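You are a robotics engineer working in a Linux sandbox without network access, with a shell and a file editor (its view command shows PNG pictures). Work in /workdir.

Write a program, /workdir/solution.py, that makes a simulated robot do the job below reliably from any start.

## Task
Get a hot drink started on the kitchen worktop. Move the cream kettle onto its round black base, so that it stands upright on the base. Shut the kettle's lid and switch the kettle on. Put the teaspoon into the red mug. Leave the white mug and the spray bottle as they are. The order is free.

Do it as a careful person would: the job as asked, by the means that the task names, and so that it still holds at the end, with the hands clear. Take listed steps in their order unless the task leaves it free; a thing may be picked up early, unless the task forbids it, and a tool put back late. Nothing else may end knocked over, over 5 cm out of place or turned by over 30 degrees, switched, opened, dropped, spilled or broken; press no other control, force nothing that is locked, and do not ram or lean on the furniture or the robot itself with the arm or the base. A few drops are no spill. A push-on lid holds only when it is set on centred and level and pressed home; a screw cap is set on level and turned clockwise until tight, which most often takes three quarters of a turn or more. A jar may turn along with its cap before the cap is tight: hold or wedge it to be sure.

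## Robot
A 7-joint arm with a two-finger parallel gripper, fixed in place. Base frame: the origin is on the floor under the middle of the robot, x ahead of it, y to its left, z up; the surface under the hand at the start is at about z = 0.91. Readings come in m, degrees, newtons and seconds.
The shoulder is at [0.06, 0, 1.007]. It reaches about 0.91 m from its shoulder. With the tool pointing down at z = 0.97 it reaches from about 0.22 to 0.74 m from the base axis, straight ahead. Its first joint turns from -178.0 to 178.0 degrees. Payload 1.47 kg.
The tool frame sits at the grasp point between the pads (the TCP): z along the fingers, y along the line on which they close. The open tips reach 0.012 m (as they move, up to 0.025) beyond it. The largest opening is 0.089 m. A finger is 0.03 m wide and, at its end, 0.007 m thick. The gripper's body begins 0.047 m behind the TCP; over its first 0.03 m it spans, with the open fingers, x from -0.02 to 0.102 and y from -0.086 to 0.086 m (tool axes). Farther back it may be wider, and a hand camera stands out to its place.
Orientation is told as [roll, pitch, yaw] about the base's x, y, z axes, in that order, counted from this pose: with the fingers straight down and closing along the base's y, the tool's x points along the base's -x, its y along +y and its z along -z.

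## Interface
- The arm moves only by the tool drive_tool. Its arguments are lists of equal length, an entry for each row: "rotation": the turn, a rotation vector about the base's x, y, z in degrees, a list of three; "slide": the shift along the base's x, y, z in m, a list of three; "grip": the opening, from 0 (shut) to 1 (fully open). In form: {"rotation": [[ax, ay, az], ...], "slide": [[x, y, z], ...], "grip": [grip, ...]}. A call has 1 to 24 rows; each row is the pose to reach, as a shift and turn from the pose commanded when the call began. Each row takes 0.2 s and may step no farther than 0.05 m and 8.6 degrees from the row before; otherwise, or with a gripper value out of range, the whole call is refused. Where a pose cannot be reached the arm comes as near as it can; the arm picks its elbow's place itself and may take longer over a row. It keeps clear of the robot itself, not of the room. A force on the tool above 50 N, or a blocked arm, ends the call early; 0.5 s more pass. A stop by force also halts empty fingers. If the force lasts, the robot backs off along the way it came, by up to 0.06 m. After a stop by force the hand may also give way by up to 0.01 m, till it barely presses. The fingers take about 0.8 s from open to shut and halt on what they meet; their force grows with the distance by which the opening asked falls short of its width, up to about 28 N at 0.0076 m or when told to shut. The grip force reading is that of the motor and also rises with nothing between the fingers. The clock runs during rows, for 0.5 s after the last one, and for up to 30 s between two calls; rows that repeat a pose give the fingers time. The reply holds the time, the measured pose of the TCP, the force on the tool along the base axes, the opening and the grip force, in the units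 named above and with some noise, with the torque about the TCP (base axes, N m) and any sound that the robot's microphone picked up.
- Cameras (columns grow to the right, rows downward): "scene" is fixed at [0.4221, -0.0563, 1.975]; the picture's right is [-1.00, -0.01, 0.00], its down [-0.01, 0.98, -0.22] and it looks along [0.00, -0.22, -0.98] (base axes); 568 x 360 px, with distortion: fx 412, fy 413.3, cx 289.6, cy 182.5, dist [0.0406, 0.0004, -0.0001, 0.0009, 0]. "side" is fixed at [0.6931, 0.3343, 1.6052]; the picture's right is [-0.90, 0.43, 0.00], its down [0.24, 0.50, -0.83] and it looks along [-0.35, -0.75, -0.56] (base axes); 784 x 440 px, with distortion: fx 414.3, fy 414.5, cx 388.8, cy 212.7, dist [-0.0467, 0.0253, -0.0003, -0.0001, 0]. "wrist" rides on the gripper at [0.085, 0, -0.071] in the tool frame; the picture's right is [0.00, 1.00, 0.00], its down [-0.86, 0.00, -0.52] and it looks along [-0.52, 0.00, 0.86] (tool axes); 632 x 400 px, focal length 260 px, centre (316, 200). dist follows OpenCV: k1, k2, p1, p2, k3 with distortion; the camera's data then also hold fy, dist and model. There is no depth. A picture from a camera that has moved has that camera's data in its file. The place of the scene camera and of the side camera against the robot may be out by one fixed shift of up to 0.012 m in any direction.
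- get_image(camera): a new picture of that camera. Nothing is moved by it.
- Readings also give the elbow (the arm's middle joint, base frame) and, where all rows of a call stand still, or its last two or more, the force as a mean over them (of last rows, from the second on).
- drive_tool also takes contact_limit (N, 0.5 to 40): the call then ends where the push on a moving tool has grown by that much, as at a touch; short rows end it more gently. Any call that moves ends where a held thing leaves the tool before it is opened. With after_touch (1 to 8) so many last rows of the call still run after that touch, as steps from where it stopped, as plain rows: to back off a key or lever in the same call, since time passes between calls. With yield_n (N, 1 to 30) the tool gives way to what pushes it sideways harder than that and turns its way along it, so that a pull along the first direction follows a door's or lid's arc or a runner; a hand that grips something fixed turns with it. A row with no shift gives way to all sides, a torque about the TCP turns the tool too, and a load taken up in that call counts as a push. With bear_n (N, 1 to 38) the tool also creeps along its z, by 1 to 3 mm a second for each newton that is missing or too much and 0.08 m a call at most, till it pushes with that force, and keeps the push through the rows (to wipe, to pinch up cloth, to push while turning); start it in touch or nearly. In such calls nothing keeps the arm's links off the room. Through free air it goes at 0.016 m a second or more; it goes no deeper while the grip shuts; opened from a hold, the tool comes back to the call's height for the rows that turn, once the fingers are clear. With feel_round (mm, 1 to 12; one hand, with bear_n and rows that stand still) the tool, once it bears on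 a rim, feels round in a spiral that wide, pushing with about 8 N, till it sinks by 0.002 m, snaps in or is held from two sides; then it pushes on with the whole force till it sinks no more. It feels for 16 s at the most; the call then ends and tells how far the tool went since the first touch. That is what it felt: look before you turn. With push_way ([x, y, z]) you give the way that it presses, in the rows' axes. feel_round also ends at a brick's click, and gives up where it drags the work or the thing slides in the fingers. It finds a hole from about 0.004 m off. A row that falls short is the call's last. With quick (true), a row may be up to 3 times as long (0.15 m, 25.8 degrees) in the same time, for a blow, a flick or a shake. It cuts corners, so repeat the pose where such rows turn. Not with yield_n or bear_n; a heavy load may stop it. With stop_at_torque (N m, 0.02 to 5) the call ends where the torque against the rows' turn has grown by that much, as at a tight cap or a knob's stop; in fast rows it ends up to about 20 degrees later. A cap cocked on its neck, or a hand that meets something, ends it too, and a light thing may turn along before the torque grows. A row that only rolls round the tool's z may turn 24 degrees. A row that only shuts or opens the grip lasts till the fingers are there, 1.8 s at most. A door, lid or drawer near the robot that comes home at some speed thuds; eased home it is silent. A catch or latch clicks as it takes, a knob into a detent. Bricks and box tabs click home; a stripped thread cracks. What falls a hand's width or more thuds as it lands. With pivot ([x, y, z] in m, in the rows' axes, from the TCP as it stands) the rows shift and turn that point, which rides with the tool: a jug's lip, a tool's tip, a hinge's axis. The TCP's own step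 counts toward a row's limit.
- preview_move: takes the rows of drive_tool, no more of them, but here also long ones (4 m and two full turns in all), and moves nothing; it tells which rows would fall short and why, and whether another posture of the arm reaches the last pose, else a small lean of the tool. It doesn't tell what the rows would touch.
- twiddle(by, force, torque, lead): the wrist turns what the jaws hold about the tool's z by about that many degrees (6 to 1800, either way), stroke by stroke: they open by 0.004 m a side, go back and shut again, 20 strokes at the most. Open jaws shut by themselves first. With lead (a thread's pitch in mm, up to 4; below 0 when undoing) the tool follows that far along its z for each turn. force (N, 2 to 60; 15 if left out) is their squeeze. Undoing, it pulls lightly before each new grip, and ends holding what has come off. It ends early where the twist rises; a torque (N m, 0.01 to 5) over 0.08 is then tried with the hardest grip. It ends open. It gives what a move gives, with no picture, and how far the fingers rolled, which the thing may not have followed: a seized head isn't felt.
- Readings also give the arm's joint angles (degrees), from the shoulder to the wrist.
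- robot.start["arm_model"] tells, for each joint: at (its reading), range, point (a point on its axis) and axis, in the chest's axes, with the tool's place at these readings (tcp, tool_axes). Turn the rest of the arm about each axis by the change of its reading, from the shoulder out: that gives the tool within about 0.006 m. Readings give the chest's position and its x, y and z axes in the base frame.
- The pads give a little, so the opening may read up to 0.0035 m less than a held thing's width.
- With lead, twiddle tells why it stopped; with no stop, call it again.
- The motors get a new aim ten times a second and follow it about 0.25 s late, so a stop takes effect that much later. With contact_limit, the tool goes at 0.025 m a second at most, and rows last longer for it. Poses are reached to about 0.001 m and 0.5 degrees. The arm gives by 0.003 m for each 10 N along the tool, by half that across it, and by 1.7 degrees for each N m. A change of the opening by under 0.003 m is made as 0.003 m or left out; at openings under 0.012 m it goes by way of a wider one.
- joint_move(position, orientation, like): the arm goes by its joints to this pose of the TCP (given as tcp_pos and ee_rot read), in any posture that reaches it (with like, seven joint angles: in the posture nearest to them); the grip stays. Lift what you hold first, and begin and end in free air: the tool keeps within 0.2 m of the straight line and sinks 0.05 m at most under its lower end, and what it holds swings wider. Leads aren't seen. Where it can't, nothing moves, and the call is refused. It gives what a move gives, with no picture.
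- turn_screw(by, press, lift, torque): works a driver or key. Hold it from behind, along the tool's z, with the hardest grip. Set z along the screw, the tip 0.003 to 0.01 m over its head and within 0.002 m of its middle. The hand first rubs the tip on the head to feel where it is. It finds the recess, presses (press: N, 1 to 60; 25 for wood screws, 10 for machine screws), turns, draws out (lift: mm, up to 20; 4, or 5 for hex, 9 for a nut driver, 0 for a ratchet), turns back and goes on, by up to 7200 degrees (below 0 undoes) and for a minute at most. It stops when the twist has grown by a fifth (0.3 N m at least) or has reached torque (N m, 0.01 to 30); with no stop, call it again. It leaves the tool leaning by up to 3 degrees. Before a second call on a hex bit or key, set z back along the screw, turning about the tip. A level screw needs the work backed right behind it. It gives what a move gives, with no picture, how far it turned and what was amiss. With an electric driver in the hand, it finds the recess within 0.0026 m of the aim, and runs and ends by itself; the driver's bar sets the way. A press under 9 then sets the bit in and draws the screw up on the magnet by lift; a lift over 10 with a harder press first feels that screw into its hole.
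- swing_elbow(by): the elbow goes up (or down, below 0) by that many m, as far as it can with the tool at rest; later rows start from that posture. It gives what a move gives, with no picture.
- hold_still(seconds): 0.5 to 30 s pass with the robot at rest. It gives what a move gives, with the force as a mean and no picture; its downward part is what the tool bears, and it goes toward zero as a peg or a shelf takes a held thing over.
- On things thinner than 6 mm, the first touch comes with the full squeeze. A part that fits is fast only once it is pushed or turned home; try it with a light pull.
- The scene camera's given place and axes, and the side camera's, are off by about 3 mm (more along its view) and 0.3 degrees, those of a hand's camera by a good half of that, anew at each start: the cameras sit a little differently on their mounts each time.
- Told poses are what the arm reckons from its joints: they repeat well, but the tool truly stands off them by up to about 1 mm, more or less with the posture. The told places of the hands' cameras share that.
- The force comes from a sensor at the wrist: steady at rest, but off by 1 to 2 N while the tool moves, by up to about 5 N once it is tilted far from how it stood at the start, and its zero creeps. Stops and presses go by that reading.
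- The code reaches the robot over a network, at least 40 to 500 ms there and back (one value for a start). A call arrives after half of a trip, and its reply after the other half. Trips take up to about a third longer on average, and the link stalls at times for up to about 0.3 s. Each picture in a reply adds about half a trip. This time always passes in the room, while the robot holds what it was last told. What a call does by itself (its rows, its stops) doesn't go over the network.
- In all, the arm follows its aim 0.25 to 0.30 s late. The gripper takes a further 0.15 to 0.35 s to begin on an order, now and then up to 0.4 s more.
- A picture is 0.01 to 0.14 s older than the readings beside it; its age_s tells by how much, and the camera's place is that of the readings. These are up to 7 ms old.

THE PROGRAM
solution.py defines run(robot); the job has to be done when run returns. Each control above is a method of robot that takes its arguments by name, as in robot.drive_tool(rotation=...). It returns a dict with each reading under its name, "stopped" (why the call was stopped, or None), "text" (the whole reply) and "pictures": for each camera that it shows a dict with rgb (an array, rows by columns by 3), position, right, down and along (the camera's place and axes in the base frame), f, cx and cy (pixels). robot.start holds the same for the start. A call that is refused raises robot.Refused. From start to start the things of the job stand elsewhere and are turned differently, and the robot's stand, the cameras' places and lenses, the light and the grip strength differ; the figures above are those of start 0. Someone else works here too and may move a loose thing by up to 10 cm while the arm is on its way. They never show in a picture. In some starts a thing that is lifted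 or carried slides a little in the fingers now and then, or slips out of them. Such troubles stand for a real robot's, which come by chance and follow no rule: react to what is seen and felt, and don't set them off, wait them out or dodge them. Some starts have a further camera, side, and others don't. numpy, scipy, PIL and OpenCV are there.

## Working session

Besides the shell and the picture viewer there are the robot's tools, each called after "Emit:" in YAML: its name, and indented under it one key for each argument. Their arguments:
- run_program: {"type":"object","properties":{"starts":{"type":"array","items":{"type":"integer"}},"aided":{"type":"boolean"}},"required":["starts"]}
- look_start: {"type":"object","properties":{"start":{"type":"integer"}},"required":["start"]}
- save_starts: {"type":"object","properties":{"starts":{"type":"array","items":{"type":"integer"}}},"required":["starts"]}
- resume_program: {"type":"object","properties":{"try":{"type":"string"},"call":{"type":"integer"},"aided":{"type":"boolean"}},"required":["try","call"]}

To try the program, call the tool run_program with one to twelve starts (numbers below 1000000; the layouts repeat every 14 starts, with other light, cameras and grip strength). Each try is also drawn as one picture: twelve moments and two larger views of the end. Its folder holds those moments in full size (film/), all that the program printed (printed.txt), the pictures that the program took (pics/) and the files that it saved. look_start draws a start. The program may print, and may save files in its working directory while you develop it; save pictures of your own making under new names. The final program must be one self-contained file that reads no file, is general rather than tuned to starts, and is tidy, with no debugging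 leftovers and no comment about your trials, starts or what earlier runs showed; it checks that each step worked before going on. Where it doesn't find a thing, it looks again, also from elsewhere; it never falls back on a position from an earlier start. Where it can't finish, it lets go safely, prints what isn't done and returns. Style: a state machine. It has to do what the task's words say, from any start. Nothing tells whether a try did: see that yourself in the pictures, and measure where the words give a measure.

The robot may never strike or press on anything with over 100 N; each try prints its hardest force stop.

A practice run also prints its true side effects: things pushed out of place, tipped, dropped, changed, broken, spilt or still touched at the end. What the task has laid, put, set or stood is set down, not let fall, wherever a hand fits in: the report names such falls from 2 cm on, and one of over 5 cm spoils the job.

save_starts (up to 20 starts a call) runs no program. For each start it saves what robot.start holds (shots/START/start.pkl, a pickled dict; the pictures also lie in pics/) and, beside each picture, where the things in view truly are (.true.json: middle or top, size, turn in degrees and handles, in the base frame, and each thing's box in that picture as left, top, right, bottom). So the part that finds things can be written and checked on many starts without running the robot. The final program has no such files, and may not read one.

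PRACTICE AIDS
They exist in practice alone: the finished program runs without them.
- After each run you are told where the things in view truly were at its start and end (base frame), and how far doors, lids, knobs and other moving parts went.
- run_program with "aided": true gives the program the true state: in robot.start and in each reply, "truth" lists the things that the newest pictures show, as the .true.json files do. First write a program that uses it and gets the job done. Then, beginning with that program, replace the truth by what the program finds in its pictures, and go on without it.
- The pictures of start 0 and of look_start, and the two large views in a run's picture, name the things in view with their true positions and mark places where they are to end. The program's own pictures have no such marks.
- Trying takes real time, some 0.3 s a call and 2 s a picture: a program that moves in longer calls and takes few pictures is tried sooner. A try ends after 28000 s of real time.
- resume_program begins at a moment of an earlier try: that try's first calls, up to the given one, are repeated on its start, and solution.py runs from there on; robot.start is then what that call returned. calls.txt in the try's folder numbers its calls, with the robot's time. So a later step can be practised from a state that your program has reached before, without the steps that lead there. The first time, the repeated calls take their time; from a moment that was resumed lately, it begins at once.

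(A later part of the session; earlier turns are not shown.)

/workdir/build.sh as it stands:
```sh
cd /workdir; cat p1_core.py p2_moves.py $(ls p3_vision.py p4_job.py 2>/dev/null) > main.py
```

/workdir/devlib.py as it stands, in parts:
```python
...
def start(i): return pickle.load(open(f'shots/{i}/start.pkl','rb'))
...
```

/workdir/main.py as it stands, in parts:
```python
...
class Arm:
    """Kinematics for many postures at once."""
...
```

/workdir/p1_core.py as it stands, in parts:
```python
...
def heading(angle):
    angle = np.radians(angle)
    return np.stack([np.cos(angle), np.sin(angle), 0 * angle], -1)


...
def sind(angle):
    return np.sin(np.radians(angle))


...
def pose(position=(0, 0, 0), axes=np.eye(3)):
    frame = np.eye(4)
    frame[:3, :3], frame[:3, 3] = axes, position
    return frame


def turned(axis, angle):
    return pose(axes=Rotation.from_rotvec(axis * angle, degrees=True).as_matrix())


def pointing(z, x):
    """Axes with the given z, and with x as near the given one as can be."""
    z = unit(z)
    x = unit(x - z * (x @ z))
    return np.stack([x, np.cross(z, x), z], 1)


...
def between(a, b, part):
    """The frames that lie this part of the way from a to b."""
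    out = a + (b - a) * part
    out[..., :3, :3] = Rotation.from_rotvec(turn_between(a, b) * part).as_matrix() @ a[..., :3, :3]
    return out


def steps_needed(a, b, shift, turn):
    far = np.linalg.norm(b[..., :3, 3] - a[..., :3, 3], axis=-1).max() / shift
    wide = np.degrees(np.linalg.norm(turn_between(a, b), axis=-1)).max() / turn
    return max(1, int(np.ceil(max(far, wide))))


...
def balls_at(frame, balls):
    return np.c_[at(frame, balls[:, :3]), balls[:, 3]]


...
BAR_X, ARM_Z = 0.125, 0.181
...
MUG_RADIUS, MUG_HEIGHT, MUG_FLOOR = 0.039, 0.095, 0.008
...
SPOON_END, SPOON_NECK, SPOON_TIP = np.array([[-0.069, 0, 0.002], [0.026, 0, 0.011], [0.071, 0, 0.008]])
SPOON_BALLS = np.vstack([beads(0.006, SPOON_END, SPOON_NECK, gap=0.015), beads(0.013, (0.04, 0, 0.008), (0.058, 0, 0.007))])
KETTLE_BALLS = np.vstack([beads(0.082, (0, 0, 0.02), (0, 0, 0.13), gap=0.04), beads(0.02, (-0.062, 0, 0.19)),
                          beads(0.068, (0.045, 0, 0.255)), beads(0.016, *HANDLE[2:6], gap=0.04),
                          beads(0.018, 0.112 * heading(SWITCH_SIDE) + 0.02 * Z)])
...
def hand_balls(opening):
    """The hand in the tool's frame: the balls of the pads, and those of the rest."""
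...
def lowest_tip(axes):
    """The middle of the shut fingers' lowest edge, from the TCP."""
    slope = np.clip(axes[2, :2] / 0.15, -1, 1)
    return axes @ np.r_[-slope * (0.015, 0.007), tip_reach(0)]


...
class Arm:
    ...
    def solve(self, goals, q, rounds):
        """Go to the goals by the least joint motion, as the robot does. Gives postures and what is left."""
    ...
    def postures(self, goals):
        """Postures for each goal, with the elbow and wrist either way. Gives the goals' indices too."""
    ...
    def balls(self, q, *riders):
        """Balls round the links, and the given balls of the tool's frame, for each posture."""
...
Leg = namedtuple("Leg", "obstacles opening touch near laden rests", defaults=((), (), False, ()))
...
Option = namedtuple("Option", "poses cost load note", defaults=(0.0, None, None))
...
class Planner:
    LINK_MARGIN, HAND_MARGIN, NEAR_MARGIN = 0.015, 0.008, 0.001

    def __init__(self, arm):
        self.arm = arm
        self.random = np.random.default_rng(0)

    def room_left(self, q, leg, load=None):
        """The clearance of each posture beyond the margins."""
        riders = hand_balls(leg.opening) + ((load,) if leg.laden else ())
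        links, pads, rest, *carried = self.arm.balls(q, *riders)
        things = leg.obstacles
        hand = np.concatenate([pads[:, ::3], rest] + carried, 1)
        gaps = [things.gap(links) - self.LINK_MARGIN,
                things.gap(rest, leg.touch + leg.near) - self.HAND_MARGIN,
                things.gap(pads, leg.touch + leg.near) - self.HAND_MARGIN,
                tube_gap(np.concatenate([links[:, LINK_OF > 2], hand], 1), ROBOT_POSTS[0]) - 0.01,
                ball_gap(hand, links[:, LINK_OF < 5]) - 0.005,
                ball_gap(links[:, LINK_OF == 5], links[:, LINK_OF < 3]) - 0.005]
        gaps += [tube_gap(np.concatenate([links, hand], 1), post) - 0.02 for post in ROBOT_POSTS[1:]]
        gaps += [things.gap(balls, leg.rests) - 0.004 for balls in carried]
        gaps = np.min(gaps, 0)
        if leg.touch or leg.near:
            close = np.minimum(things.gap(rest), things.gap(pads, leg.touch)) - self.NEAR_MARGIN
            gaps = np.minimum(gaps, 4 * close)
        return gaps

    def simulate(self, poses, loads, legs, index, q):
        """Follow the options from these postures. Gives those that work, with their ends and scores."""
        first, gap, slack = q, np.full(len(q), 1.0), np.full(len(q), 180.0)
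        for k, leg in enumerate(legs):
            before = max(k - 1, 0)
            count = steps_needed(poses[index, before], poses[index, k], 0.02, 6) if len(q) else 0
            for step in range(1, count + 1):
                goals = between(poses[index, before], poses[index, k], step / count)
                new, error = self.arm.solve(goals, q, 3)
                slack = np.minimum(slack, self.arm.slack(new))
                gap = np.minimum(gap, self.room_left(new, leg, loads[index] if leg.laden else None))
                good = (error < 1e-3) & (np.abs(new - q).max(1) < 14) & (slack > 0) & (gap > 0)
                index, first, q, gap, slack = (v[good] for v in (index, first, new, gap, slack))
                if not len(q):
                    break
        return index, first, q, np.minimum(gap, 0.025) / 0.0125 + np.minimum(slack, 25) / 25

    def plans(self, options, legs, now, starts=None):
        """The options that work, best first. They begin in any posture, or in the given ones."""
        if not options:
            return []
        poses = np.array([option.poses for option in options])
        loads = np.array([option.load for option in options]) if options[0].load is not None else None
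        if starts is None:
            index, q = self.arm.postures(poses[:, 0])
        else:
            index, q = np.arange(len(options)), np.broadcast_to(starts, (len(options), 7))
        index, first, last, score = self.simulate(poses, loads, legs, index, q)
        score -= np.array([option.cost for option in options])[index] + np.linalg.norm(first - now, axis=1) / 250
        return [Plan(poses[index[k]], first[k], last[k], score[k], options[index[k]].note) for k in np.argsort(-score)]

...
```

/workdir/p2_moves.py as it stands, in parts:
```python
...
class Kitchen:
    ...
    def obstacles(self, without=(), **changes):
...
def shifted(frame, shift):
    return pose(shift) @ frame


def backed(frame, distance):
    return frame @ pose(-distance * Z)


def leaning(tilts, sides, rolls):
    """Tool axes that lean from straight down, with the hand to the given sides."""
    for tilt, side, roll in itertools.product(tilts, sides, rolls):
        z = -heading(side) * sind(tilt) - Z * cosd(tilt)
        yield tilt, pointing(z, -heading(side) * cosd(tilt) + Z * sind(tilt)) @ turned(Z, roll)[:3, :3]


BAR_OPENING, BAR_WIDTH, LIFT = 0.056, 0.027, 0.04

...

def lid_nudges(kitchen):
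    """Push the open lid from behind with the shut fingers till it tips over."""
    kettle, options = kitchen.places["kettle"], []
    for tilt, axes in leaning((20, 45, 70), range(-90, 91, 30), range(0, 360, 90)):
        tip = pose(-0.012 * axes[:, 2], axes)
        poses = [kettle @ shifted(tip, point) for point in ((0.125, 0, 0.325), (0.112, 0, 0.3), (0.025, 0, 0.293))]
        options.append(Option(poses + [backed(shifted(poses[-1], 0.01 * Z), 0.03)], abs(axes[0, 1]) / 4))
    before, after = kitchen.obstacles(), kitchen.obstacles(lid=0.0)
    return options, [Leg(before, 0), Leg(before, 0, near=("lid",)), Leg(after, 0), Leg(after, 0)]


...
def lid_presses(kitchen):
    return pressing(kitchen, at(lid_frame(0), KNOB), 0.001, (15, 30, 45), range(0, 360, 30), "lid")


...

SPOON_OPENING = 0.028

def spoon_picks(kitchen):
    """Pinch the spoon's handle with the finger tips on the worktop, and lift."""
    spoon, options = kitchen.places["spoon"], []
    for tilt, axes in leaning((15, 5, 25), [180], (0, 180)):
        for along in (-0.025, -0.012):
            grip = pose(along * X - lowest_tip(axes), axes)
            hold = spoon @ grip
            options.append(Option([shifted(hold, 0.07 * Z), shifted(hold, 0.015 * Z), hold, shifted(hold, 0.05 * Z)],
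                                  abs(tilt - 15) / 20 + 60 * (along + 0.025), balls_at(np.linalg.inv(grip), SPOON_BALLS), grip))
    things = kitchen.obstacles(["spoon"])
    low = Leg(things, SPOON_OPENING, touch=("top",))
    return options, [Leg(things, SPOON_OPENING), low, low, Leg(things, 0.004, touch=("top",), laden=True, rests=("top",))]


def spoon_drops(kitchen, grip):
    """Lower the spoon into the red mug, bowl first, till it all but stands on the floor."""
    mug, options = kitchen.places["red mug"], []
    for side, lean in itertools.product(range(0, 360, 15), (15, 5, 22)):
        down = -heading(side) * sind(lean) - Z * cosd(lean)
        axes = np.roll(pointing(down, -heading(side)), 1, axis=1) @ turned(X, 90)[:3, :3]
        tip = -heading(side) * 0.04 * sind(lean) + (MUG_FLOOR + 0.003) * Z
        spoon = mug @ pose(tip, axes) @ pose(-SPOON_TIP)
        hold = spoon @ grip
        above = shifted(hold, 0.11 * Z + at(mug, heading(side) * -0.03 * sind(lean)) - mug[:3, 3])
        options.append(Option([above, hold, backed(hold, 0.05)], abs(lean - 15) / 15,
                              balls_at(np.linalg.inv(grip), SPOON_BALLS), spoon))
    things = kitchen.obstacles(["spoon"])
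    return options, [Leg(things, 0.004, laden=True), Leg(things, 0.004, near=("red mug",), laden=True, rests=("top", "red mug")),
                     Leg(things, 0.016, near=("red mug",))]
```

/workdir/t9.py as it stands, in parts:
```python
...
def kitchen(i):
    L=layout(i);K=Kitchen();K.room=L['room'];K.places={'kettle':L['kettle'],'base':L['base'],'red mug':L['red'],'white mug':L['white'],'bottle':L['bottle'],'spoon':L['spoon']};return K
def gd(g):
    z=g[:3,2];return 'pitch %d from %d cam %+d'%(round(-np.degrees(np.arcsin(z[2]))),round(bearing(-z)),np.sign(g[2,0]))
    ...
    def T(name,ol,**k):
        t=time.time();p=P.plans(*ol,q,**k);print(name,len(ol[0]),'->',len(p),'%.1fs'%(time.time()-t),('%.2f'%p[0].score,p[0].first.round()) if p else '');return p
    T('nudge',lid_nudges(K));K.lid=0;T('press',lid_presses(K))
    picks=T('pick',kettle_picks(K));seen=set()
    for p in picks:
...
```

```bash
cd /workdir && python3 - <<'E'
s=open('p2_moves.py').read()
old=s[s.index("    for side, lean in itertools.product(range(0, 360, 15)"):s.index("    things = kitchen.obstacles([\"spoon\"])\n    return options, [Leg(things, 0.004, laden=True)")]
new='''    for side, lean in itertools.product(range(0, 360, 15), (22, 12, 2)):
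        axes = (turned(Z, side) @ turned(Y, 90 - lean))[:3, :3]
        aside = 0.035 * sind(lean) * heading(side)
        spoon = pose(mug[:3, 3] + aside + (MUG_FLOOR + 0.003) * Z, axes) @ pose(-SPOON_TIP)
        hold = spoon @ grip
        options.append(Option([shifted(hold, 0.115 * Z - aside / 2), hold, backed(hold, 0.05)], abs(lean - 22) / 20,
                              balls_at(np.linalg.inv(grip), SPOON_BALLS), spoon))
'''
s=s.replace(old,new)
s=s.replace("leaning((15, 5, 25), [180], (0, 180))","leaning((15, 5, 25, 35, 45), [180], (0, 180))")
s=s.replace('''def lid_nudges(kitchen):''','''def kettle_turns(kitchen, turn, pull):
    """Pinch the top of the handle, turn the kettle where it stands and pull it from the wall."""
    kettle, options = kitchen.places["kettle"], []
    for tilt, axes in leaning((0, 20, -20, 40, -40, -55, 60), [0], (0, 180)):
        grip = pose(np.array([0.11, 0, 0.172]) - 0.008 * axes[:, 2], axes)
        holds = [shifted(kettle @ turned(Z, turn * part), -pull * part * kitchen.room[:3, 0]) @ grip
                 for part in np.linspace(0, 1, 7)]
        options.append(Option([backed(holds[0], 0.07)] + holds + [backed(holds[-1], 0.06)], abs(tilt) / 90,
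                              balls_at(np.linalg.inv(grip), KETTLE_BALLS), grip))
    things = kitchen.obstacles()
    sliding = Leg(kitchen.obstacles(["kettle"]), BAR_WIDTH, laden=True, rests=("top",))
    return options, [Leg(things, BAR_OPENING), Leg(things, BAR_OPENING, near=("kettle", "handle", "lid"))] \\
        + [sliding] * 6 + [Leg(sliding.obstacles, BAR_OPENING)]


def lid_nudges(kitchen):''')
s=s.replace("(15, 30, 45), range(0, 360, 30), \"lid\")","(20, 35, 50, 62), range(0, 360, 30), \"lid\")")
open('p2_moves.py','w').write(s)

s=open('p1_core.py').read()
s=s.replace('''    def room_left(self, q, leg, load=None):
        """The clearance of each posture beyond the margins."""''','''    def room_left(self, q, leg, load=None, load_margin=LOAD_MARGIN):
        """The clearance of each posture beyond the margins."""''')
s=s.replace("LINK_MARGIN, HAND_MARGIN, NEAR_MARGIN = 0.015, 0.008, 0.001","LINK_MARGIN, HAND_MARGIN, NEAR_MARGIN, LOAD_MARGIN = 0.015, 0.008, 0.001, 0.004")
s=s.replace("gaps += [things.gap(balls, leg.rests) - 0.004 for balls in carried]","gaps += [things.gap(balls, leg.rests) - load_margin for balls in carried]")
old=s[s.index("        first, gap, slack = q,"):s.index("    def plans(self")]
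new='''        first, gap, slack = q, np.full(len(q), 1.0), np.full(len(q), 180.0)
        for k, leg in enumerate(legs):
            before = max(k - 1, 0)
            count = steps_needed(poses[index, before], poses[index, k], 0.02, 6) if len(q) else 0
            load_margin = self.LOAD_MARGIN
            if leg.laden and count:
                # A load that begins close to something only has to get no closer.
                load = self.arm.balls(q[:1], loads[index[0]])[1]
                load_margin = min(load_margin, leg.obstacles.gap(load, leg.rests)[0] - 0.002)
            for step in range(1, count + 1):
                goals = between(poses[index, before], poses[index, k], step / count)
                new, error = self.arm.solve(goals, q, 3)
                slack = np.minimum(slack, self.arm.slack(new))
                gap = np.minimum(gap, self.room_left(new, leg, loads[index] if leg.laden else None, load_margin))
                good = (error < 1e-3) & (np.abs(new - q).max(1) < 14) & (slack > 0) & (gap > 0)
                index, first, q, gap, slack = (v[good] for v in (index, first, new, gap, slack))
                if not len(q):
                    break
        return index, first, q, np.minimum(gap, 0.025) / 0.0125 + np.minimum(slack, 25) / 25

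'''
s=s.replace(old,new)
open('p1_core.py','w').write(s)
s=open('t9.py').read()
s=s.replace("    picks=T('pick'","    if i==2:\n        for a in (-90,-60,60,90): T('turn %d'%a,kettle_turns(K,a,0))\n        K.places['kettle']=K.places['kettle']@turned(Z,60)\n    picks=T('pick'")
open('t9.py','w').write(s)
E
sh build.sh; OMP_NUM_THREADS=1 python3 t9.py 1 2 6 11 12 10| sed 's/array//'
```

```text
=== layout 1
nudge 84 -> 36 0.1s ('2.38', ([-76.,  26.,  34.,  80.,   6.,   9.,  68.]))
press 192 -> 106 0.2s ('1.24', ([-39.,  15.,   0.,  84.,   1.,  31.,  88.]))
pick 64 -> 133 0.2s ('0.36', ([-67.,  23.,   5., 102., -61., -26.,  48.]))
  carry pitch 20 from -90 cam +1 0.36 22 -> 2 0.1s ('-0.28', ([-86.,  42.,  41.,  82., -72.,  -4.,  42.]))
     turn -30
switch 144 -> 437 0.5s ('2.58', ([-54., -21., -31., 130.,  20.,  58., 102.]))
spoon 20 -> 141 0.2s ('2.19', ([-35.,   1.,  35., 110.,   4.,  66., 120.]))
drop pitch 85 from 180 cam -1 72 -> 30 0.2s ('0.85', ([ -3.,  32.,   0.,  67., -64.,  84.,  98.]))
=== layout 2
nudge 84 -> 15 0.1s ('1.56', ([ 38.,  52., -61.,  37., -24.,  94., -14.]))
press 192 -> 517 0.3s ('2.71', ([ 25., -13., -29.,  93.,  -3.,  78., -99.]))
turn -90 14 -> 0 0.0s 
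turn -60 14 -> 0 0.0s 
turn 60 14 -> 0 0.0s 
turn 90 14 -> 0 0.0s 
pick 64 -> 120 0.2s ('1.09', ([ 68., -13., -32., 131., -86.,  69., 115.]))
  carry pitch 20 from 78 cam +1 1.09 22 -> 7 0.1s ('1.90', ([ 64.,  -7., -40., 124., -88.,  57., 112.]))
     turn 0
switch 144 -> 0 0.1s 
spoon 20 -> 59 0.1s ('0.62', ([   1.,   10.,   36.,   99.,    3.,   85., -143.]))
drop pitch 75 from 180 cam +1 72 -> 9 0.2s ('0.14', ([ 41.,  44., -61.,  54., -99., -65., -57.]))
=== layout 6
nudge 84 -> 102 0.2s ('2.39', ([ 51., -23., -33., 118., -84.,  54., -94.]))
press 192 -> 198 0.2s ('1.51', ([ 32.,  -0., -35., 103.,  -0.,  27., -90.]))
pick 64 -> 242 0.3s ('1.68', ([  -8.,   27.,  -38.,   88.,   75.,  112., -122.]))
  carry pitch 20 from 78 cam +1 1.68 22 -> 2 0.1s ('2.45', ([   1.,   21.,  -36.,   94.,   76.,  103., -118.]))
     turn 0
switch 144 -> 358 0.4s ('2.76', ([  49.,  -19.,  -28.,  122.,  -22.,  102., -115.]))
spoon 20 -> 0 0.1s 
=== layout 11
nudge 84 -> 18 0.1s ('1.87', ([-98.,  43.,  25.,  52., -11.,  18.,  84.]))
press 192 -> 69 0.2s ('1.10', ([-75.,  25.,  -0.,  80.,  -8.,  13.,  98.]))
pick 64 -> 33 0.2s ('0.54', ([-103.,   33.,   12.,   88.,  -57.,  -15.,   44.]))
  carry pitch 20 from -90 cam +1 0.54 22 -> 1 0.1s ('-0.49', ([-109.,   52.,   37.,   63.,  -55.,    3.,   26.]))
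     turn -60
switch 144 -> 490 0.4s ('2.57', ([-97., -14.,  29., 124., -25.,  67.,   3.]))
spoon 20 -> 40 0.1s ('1.57', ([ -54.,   44.,   36.,   53.,  -19.,   90., -104.]))
drop pitch 85 from 180 cam +1 72 -> 9 0.1s ('0.68', ([ -59.,   45.,   28.,   57.,  -68.,   30., -124.]))
=== layout 12
nudge 84 -> 19 0.1s ('1.88', ([-69.,  31.,  33.,  71.,  16.,  15.,  55.]))
press 192 -> 106 0.2s ('1.20', ([-66.,  20.,  36.,  81., -10.,  33.,  88.]))
pick 64 -> 39 0.2s ('0.39', ([-100.,   42.,   56.,   94.,  -80.,   -7.,   40.]))
  carry pitch 20 from -90 cam +1 0.39 22 -> 2 0.1s ('-0.07', ([-90.,  57.,  64.,  76., -72.,   7.,  21.]))
     turn -60
switch 144 -> 454 0.4s ('2.63', ([-70.,  10.,   0., 100.,  30.,  55., 110.]))
spoon 20 -> 53 0.1s ('2.51', ([-23.,  24.,  38.,  82., -12.,  94.,  11.]))
drop pitch 75 from 180 cam -1 72 -> 79 0.3s ('1.68', ([-21.,  26.,  38.,  77., -69.,  87.,  97.]))
=== layout 10
nudge 84 -> 80 0.2s ('2.50', ([-84.,  12.,   0.,  83.,  71.,  77.,  89.]))
press 192 -> 125 0.2s ('1.58', ([-56.,  12.,  -0.,  87., -13.,  32., 107.]))
pick 64 -> 146 0.2s ('1.74', ([-37.,   7.,  -1., 111., -78.,  69., 114.]))
  carry pitch 20 from -78 cam +1 1.74 22 -> 5 0.1s ('2.03', ([-42.,  11.,  -5., 105., -80.,  61., 109.]))
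     turn -60
switch 144 -> 394 0.4s ('2.74', ([-55.,  20.,   0.,  81., -17., 105.,  55.]))
spoon 20 -> 147 0.2s ('0.68', ([-91., -46.,  39., 139.,  42.,  85.,  71.]))
drop pitch 75 from 180 cam -1 72 -> 124 0.3s ('1.74', ([-13.,  15.,  37.,  86., -52., 114., 122.]))
```

```bash
cd /workdir && cat > why.py <<'E'
from t9 import *
def names(O): return sorted({n for n,_ in O.boxes+O.tubes+O.groups})
def worst(O,balls,skip=()):
    N=names(O);g={n:O.gap(balls[None],[m for m in N if m!=n])[0] for n in N if n not in skip};n=min(g,key=g.get);return '%s %.0f'%(n,g[n]*1000)
def why(P,ol,which=None):
    opts,legs=ol
    for j,o in enumerate(opts):
        if which and j not in which: continue
        print('option',j,gd(o.note) if o.note is not None else '')
        for p,l in zip(o.poses,legs):
            pads,rest=(balls_at(p,b) for b in hand_balls(l.opening));i,q=P.arm.postures(p[None])
            print('    n',len(q),'| pads',worst(l.obstacles,pads,l.touch),'| rest',worst(l.obstacles,rest),'| load',worst(l.obstacles,balls_at(p,o.load),l.rests) if l.laden else '','| links',[worst(l.obstacles,b) for b in P.arm.balls(q)[0][:3]] if len(q) else '')
if __name__=='__main__':
    s=start(2);P=Planner(Arm(s));K=kitchen(2);K.lid=0;why(P,kettle_turns(K,60,0),[8,10,11])
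    s=start(6);P=Planner(Arm(s));K=kitchen(6);K.lid=0;why(P,spoon_picks(K),[0,2,12,16,18])
E
OMP_NUM_THREADS=1 python3 why.py
```

```text
option 8 pitch 50 from -180 cam -1
    n 8 | pads lid 7 | rest lid 8 | load  | links ['cupboards 25', 'lid 103', 'lid 103']
    n 10 | pads handle 15 | rest kettle -39 | load  | links ['lid 43', 'lid 43', 'lid 43']
    n 9 | pads top 151 | rest top 161 | load base 18 | links ['cupboards 72', 'cupboards 124', 'cupboards 124']
    n 9 | pads top 151 | rest top 161 | load base 33 | links ['cupboards 71', 'cupboards 123', 'cupboards 123']
    n 9 | pads top 151 | rest top 161 | load base 47 | links ['cupboards 74', 'cupboards 121', 'cupboards 71']
    n 9 | pads top 151 | rest top 161 | load base 47 | links ['cupboards 77', 'cupboards 118', 'cupboards 73']
    n 8 | pads white mug 149 | rest top 161 | load base 47 | links ['cupboards 81', 'cupboards 116', 'cupboards 76']
    n 7 | pads white mug 135 | rest white mug 155 | load base 47 | links ['cupboards 85', 'cupboards 115', 'cupboards 79']
    n 5 | pads white mug 171 | rest cupboards 167 | load  | links ['cupboards 73', 'cupboards 73', 'cupboards 73']
option 10 pitch 35 from -180 cam -1
    n 10 | pads lid -12 | rest kettle -25 | load  | links ['lid 76', 'lid 76', 'lid 76']
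    n 9 | pads handle 15 | rest kettle -69 | load  | links ['lid 14', 'lid 14', 'lid 14']
    n 9 | pads top 152 | rest top 127 | load base 18 | links ['cupboards 113', 'top 179', 'cupboards 110']
    n 10 | pads top 152 | rest top 127 | load base 33 | links ['cupboards 117', 'top 176', 'cupboards 113']
    n 10 | pads top 152 | rest top 127 | load base 47 | links ['cupboards 118', 'top 174', 'cupboards 114']
    n 10 | pads top 152 | rest top 127 | load base 47 | links ['cupboards 119', 'top 172', 'cupboards 115']
    n 9 | pads white mug 149 | rest top 127 | load base 47 | links ['cupboards 123', 'top 170', 'cupboards 117']
    n 9 | pads white mug 134 | rest top 127 | load base 47 | links ['cupboards 128', 'top 168', 'cupboards 121']
    n 8 | pads white mug 167 | rest base 161 | load  | links ['cupboards 98', 'cupboards 144', 'cupboards 91']
option 11 pitch 35 from -180 cam +1
    n 10 | pads lid -12 | rest lid 2 | load  | links ['lid 76', 'lid 76', 'lid 76']
    n 9 | pads handle 15 | rest lid -32 | load  | links ['lid 14', 'lid 14', 'lid 14']
    n 9 | pads top 152 | rest top 174 | load base 18 | links ['cupboards 113', 'top 179', 'cupboards 110']
    n 10 | pads top 152 | rest top 174 | load base 33 | links ['cupboards 117', 'top 176', 'cupboards 113']
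    n 10 | pads top 152 | rest white mug 173 | load base 47 | links ['cupboards 118', 'top 174', 'cupboards 114']
    n 10 | pads top 152 | rest white mug 165 | load base 47 | links ['cupboards 119', 'top 172', 'cupboards 115']
    n 9 | pads white mug 149 | rest white mug 161 | load base 47 | links ['cupboards 123', 'top 170', 'cupboards 117']
    n 9 | pads white mug 134 | rest white mug 153 | load base 47 | links ['cupboards 128', 'top 168', 'cupboards 121']
    n 8 | pads white mug 167 | rest white mug 194 | load  | links ['cupboards 98', 'cupboards 144', 'cupboards 91']
option 0 pitch 75 from 180 cam +1
    n 9 | pads white mug 25 | rest white mug 25 | load  | links ['white mug 142', 'white mug 142', 'white mug 142']
    n 9 | pads white mug 25 | rest white mug -9 | load  | links ['white mug 91', 'white mug 91', 'white mug 91']
    n 9 | pads white mug 25 | rest white mug -9 | load  | links ['white mug 78', 'white mug 78', 'white mug 78']
    n 9 | pads white mug 37 | rest white mug 19 | load white mug 45 | links ['white mug 124', 'white mug 124', 'white mug 124']
option 2 pitch 75 from 180 cam -1
    n 9 | pads white mug 25 | rest white mug 25 | load  | links ['white mug 142', 'white mug 142', 'white mug 142']
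    n 9 | pads white mug 25 | rest white mug -9 | load  | links ['white mug 91', 'white mug 91', 'white mug 91']
    n 9 | pads white mug 25 | rest white mug -9 | load  | links ['white mug 78', 'white mug 78', 'white mug 78']
    n 9 | pads white mug 37 | rest white mug 19 | load white mug 45 | links ['white mug 124', 'white mug 124', 'white mug 124']
option 12 pitch 55 from 180 cam +1
    n 10 | pads white mug 25 | rest white mug 24 | load  | links ['handle 122', 'white mug 136', 'handle 122']
    n 10 | pads white mug 25 | rest white mug -4 | load  | links ['handle 92', 'white mug 93', 'white mug 93']
    n 10 | pads white mug 25 | rest white mug -4 | load  | links ['handle 82', 'white mug 83', 'white mug 83']
    n 10 | pads white mug 37 | rest white mug 15 | load white mug 45 | links ['handle 112', 'white mug 120', 'handle 111']
option 16 pitch 45 from 180 cam +1
    n 9 | pads white mug 26 | rest white mug 24 | load  | links ['handle 95', 'white mug 134', 'handle 101']
    n 10 | pads white mug 25 | rest white mug 4 | load  | links ['handle 61', 'white mug 98', 'handle 65']
    n 10 | pads white mug 25 | rest white mug 4 | load  | links ['handle 54', 'base 89', 'handle 58']
    n 10 | pads white mug 37 | rest white mug 15 | load white mug 45 | links ['handle 80', 'white mug 119', 'handle 85']
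option 18 pitch 45 from 180 cam -1
    n 9 | pads white mug 26 | rest white mug 24 | load  | links ['handle 95', 'white mug 134', 'handle 101']
    n 10 | pads white mug 25 | rest base 2 | load  | links ['handle 61', 'white mug 98', 'handle 65']
    n 10 | pads white mug 25 | rest base -2 | load  | links ['handle 54', 'base 89', 'handle 58']
    n 10 | pads white mug 37 | rest white mug 15 | load white mug 45 | links ['handle 80', 'white mug 119', 'handle 85']
```

```bash
cd /workdir && python3 - <<'E'
s=open('p2_moves.py').read()
s=s.replace('''    for tilt, axes in leaning((0, 20, -20, 40, -40, -55, 60), [0], (0, 180)):
        grip = pose(np.array([0.11, 0, 0.172]) - 0.008 * axes[:, 2], axes)
''','''    for (tilt, axes), way in itertools.product(leaning((10, 30, 45, 60), range(-120, 121, 20), [0]), (-1, 1)):
        grip = pose(np.array([0.098, 0, ARM_Z]) - 0.012 * axes[:, 2], pointing(axes[:, 2], way * X))
''')
s=s.replace("abs(tilt) / 90,","tilt / 90 + abs(axes[0, 2]),")
s=s.replace('''    return options, [Leg(things, BAR_OPENING), Leg(things, BAR_OPENING, near=("kettle", "handle", "lid"))] \\
        + [sliding] * 6 + [Leg(sliding.obstacles, BAR_OPENING)]''','''    return options, [Leg(things, ARM_OPENING), Leg(things, ARM_OPENING, near=("kettle", "handle", "lid"))] \\
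        + [sliding] * 6 + [Leg(sliding.obstacles, ARM_OPENING)]''')
s=s.replace("BAR_OPENING, BAR_WIDTH, LIFT = 0.056, 0.027, 0.04","BAR_OPENING, ARM_OPENING, BAR_WIDTH, LIFT = 0.056, 0.046, 0.027, 0.04")
old=s[s.index("    for tilt, axes in leaning((15, 5, 25, 35, 45)"):s.index("    things = kitchen.obstacles([\"spoon\"])\n    low")]
new='''    for (tilt, axes), skew, bank in itertools.product(leaning((20, 10, 32), [180], (0, 180)), (0, -20, 20, -40, 40), (0, -9, 9)):
        axes = turned(X, bank)[:3, :3] @ axes
        grip = pose(-lowest_tip(axes), axes)
        hold = spoon @ pose(SPOON_PINCH * X) @ turned(Z, skew) @ grip
        grip = shifted(grip, SPOON_PINCH * X)
        options.append(Option([shifted(hold, 0.07 * Z), shifted(hold, 0.015 * Z), hold, shifted(hold, 0.05 * Z)],
                              abs(tilt - 20) / 20 + abs(skew) / 20 + abs(bank) / 6, balls_at(np.linalg.inv(grip), SPOON_BALLS), grip))
'''
s=s.replace(old,new).replace("SPOON_OPENING = 0.028","SPOON_OPENING, SPOON_PINCH = 0.03, -0.022")
open('p2_moves.py','w').write(s)
E
sh build.sh; OMP_NUM_THREADS=1 python3 t9.py 2 6 7 | sed 's/array//'
```

```text
=== layout 2
nudge 84 -> 15 0.1s ('1.56', ([ 38.,  52., -61.,  37., -24.,  94., -14.]))
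press 192 -> 517 0.4s ('2.71', ([ 25., -13., -29.,  93.,  -3.,  78., -99.]))
turn -90 104 -> 0 0.1s 
turn -60 104 -> 0 0.1s 
turn 60 104 -> 12 0.2s ('0.32', ([ 45.,  23., -38.,  74., -31.,  84.,   4.]))
turn 90 104 -> 11 0.2s ('0.31', ([ 45.,  23., -38.,  74., -31.,  84.,   4.]))
pick 64 -> 120 0.2s ('1.09', ([ 68., -13., -32., 131., -86.,  69., 115.]))
  carry pitch 20 from 78 cam +1 1.09 22 -> 7 0.1s ('1.90', ([ 64.,  -7., -40., 124., -88.,  57., 112.]))
     turn 0
switch 144 -> 0 0.1s 
spoon 90 -> 191 0.3s ('0.56', ([  36.,    4.,    0.,  105.,    6.,   80., -145.]))
drop pitch 80 from 180 cam +1 72 -> 0 0.2s 
=== layout 6
nudge 84 -> 102 0.2s ('2.39', ([ 51., -23., -33., 118., -84.,  54., -94.]))
press 192 -> 198 0.2s ('1.51', ([ 32.,  -0., -35., 103.,  -0.,  27., -90.]))
pick 64 -> 242 0.3s ('1.68', ([  -8.,   27.,  -38.,   88.,   75.,  112., -122.]))
  carry pitch 20 from 78 cam +1 1.68 22 -> 2 0.1s ('2.45', ([   1.,   21.,  -36.,   94.,   76.,  103., -118.]))
     turn 0
switch 144 -> 358 0.5s ('2.76', ([  49.,  -19.,  -28.,  122.,  -22.,  102., -115.]))
spoon 90 -> 49 0.3s ('-1.42', ([ -58.,  -18.,   54.,  122., -144.,  -64.,  -79.]))
drop pitch 70 from 180 cam -1 72 -> 102 0.4s ('2.11', ([  38.,   22.,  -38.,   77.,   57.,  108., -114.]))
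=== layout 7
nudge 84 -> 101 0.2s ('2.65', ([-53.,  -4.,   0.,  97.,   8.,  43.,  78.]))
press 192 -> 303 0.3s ('2.17', ([-36.,  -5.,  -0.,  96.,  -6.,  54., 101.]))
pick 64 -> 175 0.3s ('1.43', ([-72.,   0.,  -5., 133., -71., -44.,  47.]))
  carry pitch 20 from -78 cam +1 1.43 22 -> 4 0.1s ('2.02', ([-70.,   9.,  -0., 119., -71., -37.,  52.]))
     turn -30
switch 144 -> 468 0.5s ('2.70', ([-66.,  -7., -32., 115.,  27.,  76.,  75.]))
spoon 90 -> 380 0.4s ('1.06', ([-53., -24.,  32., 129.,   6.,  80., 139.]))
drop pitch 80 from 180 cam +1 72 -> 0 0.3s 
```

```bash
cd /workdir
cat runs/008_start6/calls.txt | head -30; ls runs/008_start6 runs/008_start6/pics | head -30; python3 - <<'E'
from devlib import *
s=start(6);print(s.keys());print(json.load(open('shots/6/pics/000_scene.true.json')));print({k:v for k,v in s['pictures']['scene'].items() if k!='rgb'})
E
cat solution.py
```

```text
1 3.1 s drive_tool
2 6.4 s drive_tool
3 8.9 s drive_tool
4 10.2 s hold_still
5 10.6 s get_image
6 12.2 s drive_tool
7 13.6 s hold_still
8 13.9 s get_image
9 15.7 s drive_tool
10 19.2 s drive_tool
11 21.7 s drive_tool
12 23.0 s hold_still
13 23.4 s get_image
14 25.2 s drive_tool
15 28.5 s drive_tool
16 30.2 s drive_tool
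17 31.6 s hold_still
18 31.9 s get_image
19 33.8 s drive_tool
20 37.0 s drive_tool
21 38.7 s drive_tool
22 40.2 s drive_tool
23 41.5 s hold_still
24 41.9 s get_image
25 44.5 s drive_tool
26 45.6 s drive_tool
27 47.5 s drive_tool
28 47.8 s get_image
29 49.9 s drive_tool
30 50.2 s get_image
runs/008_start6:
calls.txt
film
film.png
pics
printed.txt
solution.py

runs/008_start6/pics:
000_scene.json
000_scene.png
000_side.json
000_side.png
000_wrist.json
000_wrist.png
006_wrist.json
006_wrist.png
010_wrist.json
010_wrist.png
016_wrist.json
016_wrist.png
023_wrist.json
023_wrist.png
030_wrist.json
030_wrist.png
035_wrist.json
035_wrist.png
038_wrist.json
038_wrist.png
041_wrist.json
dict_keys(['stopped', 'text', 'time_s', 'tcp_pos', 'ee_rot', 'ft_force', 'ft_torque', 'gripper_width', 'grasp_force', 'joint angles', 'elbow', 'chest position', 'chest axes', 'pictures', 'arm_model'])
{'time_s': 0.0, 'things': [{'name': 'kettle', 'centre': [0.707, -0.037, 1.008], 'size': [0.219, 0.156, 0.196], 'yaw': 177.0, 'tilt': 0, 'foot_top_z': [0.91, 1.106], 'handles': [[0.613, -0.032, 1.023]], 'box': [306, 43, 373, 161]}, {'name': 'kettle base', 'top': [0.383, -0.115, 0.927], 'size': [0.02, 0.02], 'yaw': 156.0}, {'name': 'kettle lid', 'centre': [0.685, -0.037, 1.166], 'handles': [[0.664, -0.035, 1.186]], 'moves': 'turns', 'axis': [-0.06, -1.0, 0.0], 'pivot': [0.677, -0.035, 1.109], 'now': 81.9, 'shut_open': [0.0, 82.0], 'box': [322, 67, 385, 105]}, {'name': 'kettle switch', 'centre': [0.688, 0.061, 0.932], 'handles': [[0.686, 0.065, 0.936]], 'moves': 'turns', 'axis': [-0.9, -0.45, 0.0], 'pivot': [0.706, 0.026, 0.932], 'now': -0.0, 'shut_open': [0.0, 14.0], 'box': [292, 128, 313, 144]}, {'name': 'teaspoon', 'centre': [0.373, 0.146, 0.917], 'size': [0.14, 0.029, 0.014], 'yaw': 100.0, 'tilt': 0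, 'foot_top_z': [0.91, 0.924], 'handles': [[0.377, 0.127, 0.917]], 'box': [246, 267, 296, 287]}, {'name': 'mug', 'centre': [0.517, 0.274, 0.957], 'size': [0.116, 0.078, 0.095], 'yaw': 120.0, 'tilt': 0, 'foot_top_z': [0.91, 1.005], 'handles': [[0.491, 0.321, 0.965]], 'box': [189, 185, 239, 229]}, {'name': 'mug', 'centre': [0.48, 0.12, 0.957], 'size': [0.116, 0.078, 0.095], 'yaw': -50.0, 'tilt': 0, 'foot_top_z': [0.91, 1.005], 'handles': [[0.514, 0.079, 0.965]], 'box': [258, 200, 303, 248]}, {'name': 'tea bag', 'centre': [0.371, 0.03, 0.915], 'corners': [[0.398, 0.015, 0.917], [0.391, 0.054, 0.913], [0.343, 0.045, 0.917], [0.351, 0.006, 0.92]], 'top_z': 0.92}, {'name': 'kettle base', 'centre': [0.383, -0.115, 0.921], 'size': [0.179, 0.179, 0.023], 'yaw': 156.0, 'tilt': 0, 'foot_top_z': [0.91, 0.933], 'box': [391, 217, 434, 263]}]}
{'position': array([0.2595, 0.1198, 1.9457]), 'right': array([-0.1124, -0.9937,  0.    ]), 'down': array([-0.9471,  0.1072, -0.3025]), 'along': array([ 0.3006, -0.034 , -0.9531]), 'f': 453.9, 'cx': 289.6, 'cy': 182.5, 'fy': 455.3, 'dist': array([ 0.0406,  0.0004, -0.0001,  0.0009,  0.    ]), 'model': 'radial', 'age_s': 0.03}
import sys; sys.path.insert(0,'/workdir')
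from hand import *
def st(h,tag=''):
    k=thing(h.o,'teaspoon')
    print(tag,'S',k['centre'],k['yaw'],k['tilt'],'p',h.o['tcp_pos'],'F',np.round(h.o['ft_force']-h.F0,1),'w',h.o['gripper_width'],h.o['grasp_force'],h.o['stopped'] or '',h.o['text'].split('chest axes')[1].split('\n')[1:])
def tare(h): h.still();h.F0=np.array(h.o['ft_force']);h.T0=np.array(h.o['ft_torque'])
def run(robot):
    h=Hand(robot)
    s=thing(robot.start,'teaspoon');c=np.array(s['centre']);d=hd(s['yaw']);print(s)
    h.go([0.36,0.1,1.25],rv([0,0,-90])@R0);h.go(R=rv([0,0,-180])@R0);h.show()
    X=np.array([1.,0,0])
    R=frame(-UP+0.3*X,X)
    h.go([0.40,-0.115,1.05],R);h.still();h.show();h.pic()
    h.go([0.31,-0.115,1.05],R0@rv([0,0,180]));h.still();h.pic()
    h.go([0.40,-0.115,1.15],R)
    R=frame(-UP,-X)
    h.go(R=frame(-UP,d))
    h.go(c-0.01*d+UP*0.065,frame(-UP,d));h.still();h.show();h.pic()
    h.go(c+[0,0,0.2]);h.go(R=frame(-UP,-np.cross(UP,d)))
    h.go(c+[0.0,0,0.04]);h.still();h.show();h.pic()
    h.go(c+[0,0,0.2]);h.go(R=frame(-UP,d))
    al=np.radians(30);R=frame(-UP*np.cos(al)+d*np.sin(al),d)
    g=c-0.045*d;g[2]=0.91
    p=g-R[:,2]*0.025+R[:,0]*0.010+UP*0.004
    h.go(p+UP*0.1,R,g=0.35);h.go(p+UP*0.01);tare(h);h.show();h.pic()
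    h.go(p-UP*0.005,step=0.002,contact_limit=3);st(h,'touch')
    h.go(h.p+UP*0.002);h.grip(0);st(h,'shut');h.pic()
    h.go(h.p+UP*0.04,step=0.01);st(h,'up');h.pic()
    h.go(h.p+UP*0.15);h.go(R=rv(np.cross(UP,d)*70)@R);st(h,'turn');h.show();h.pic();h.pic('side')
```

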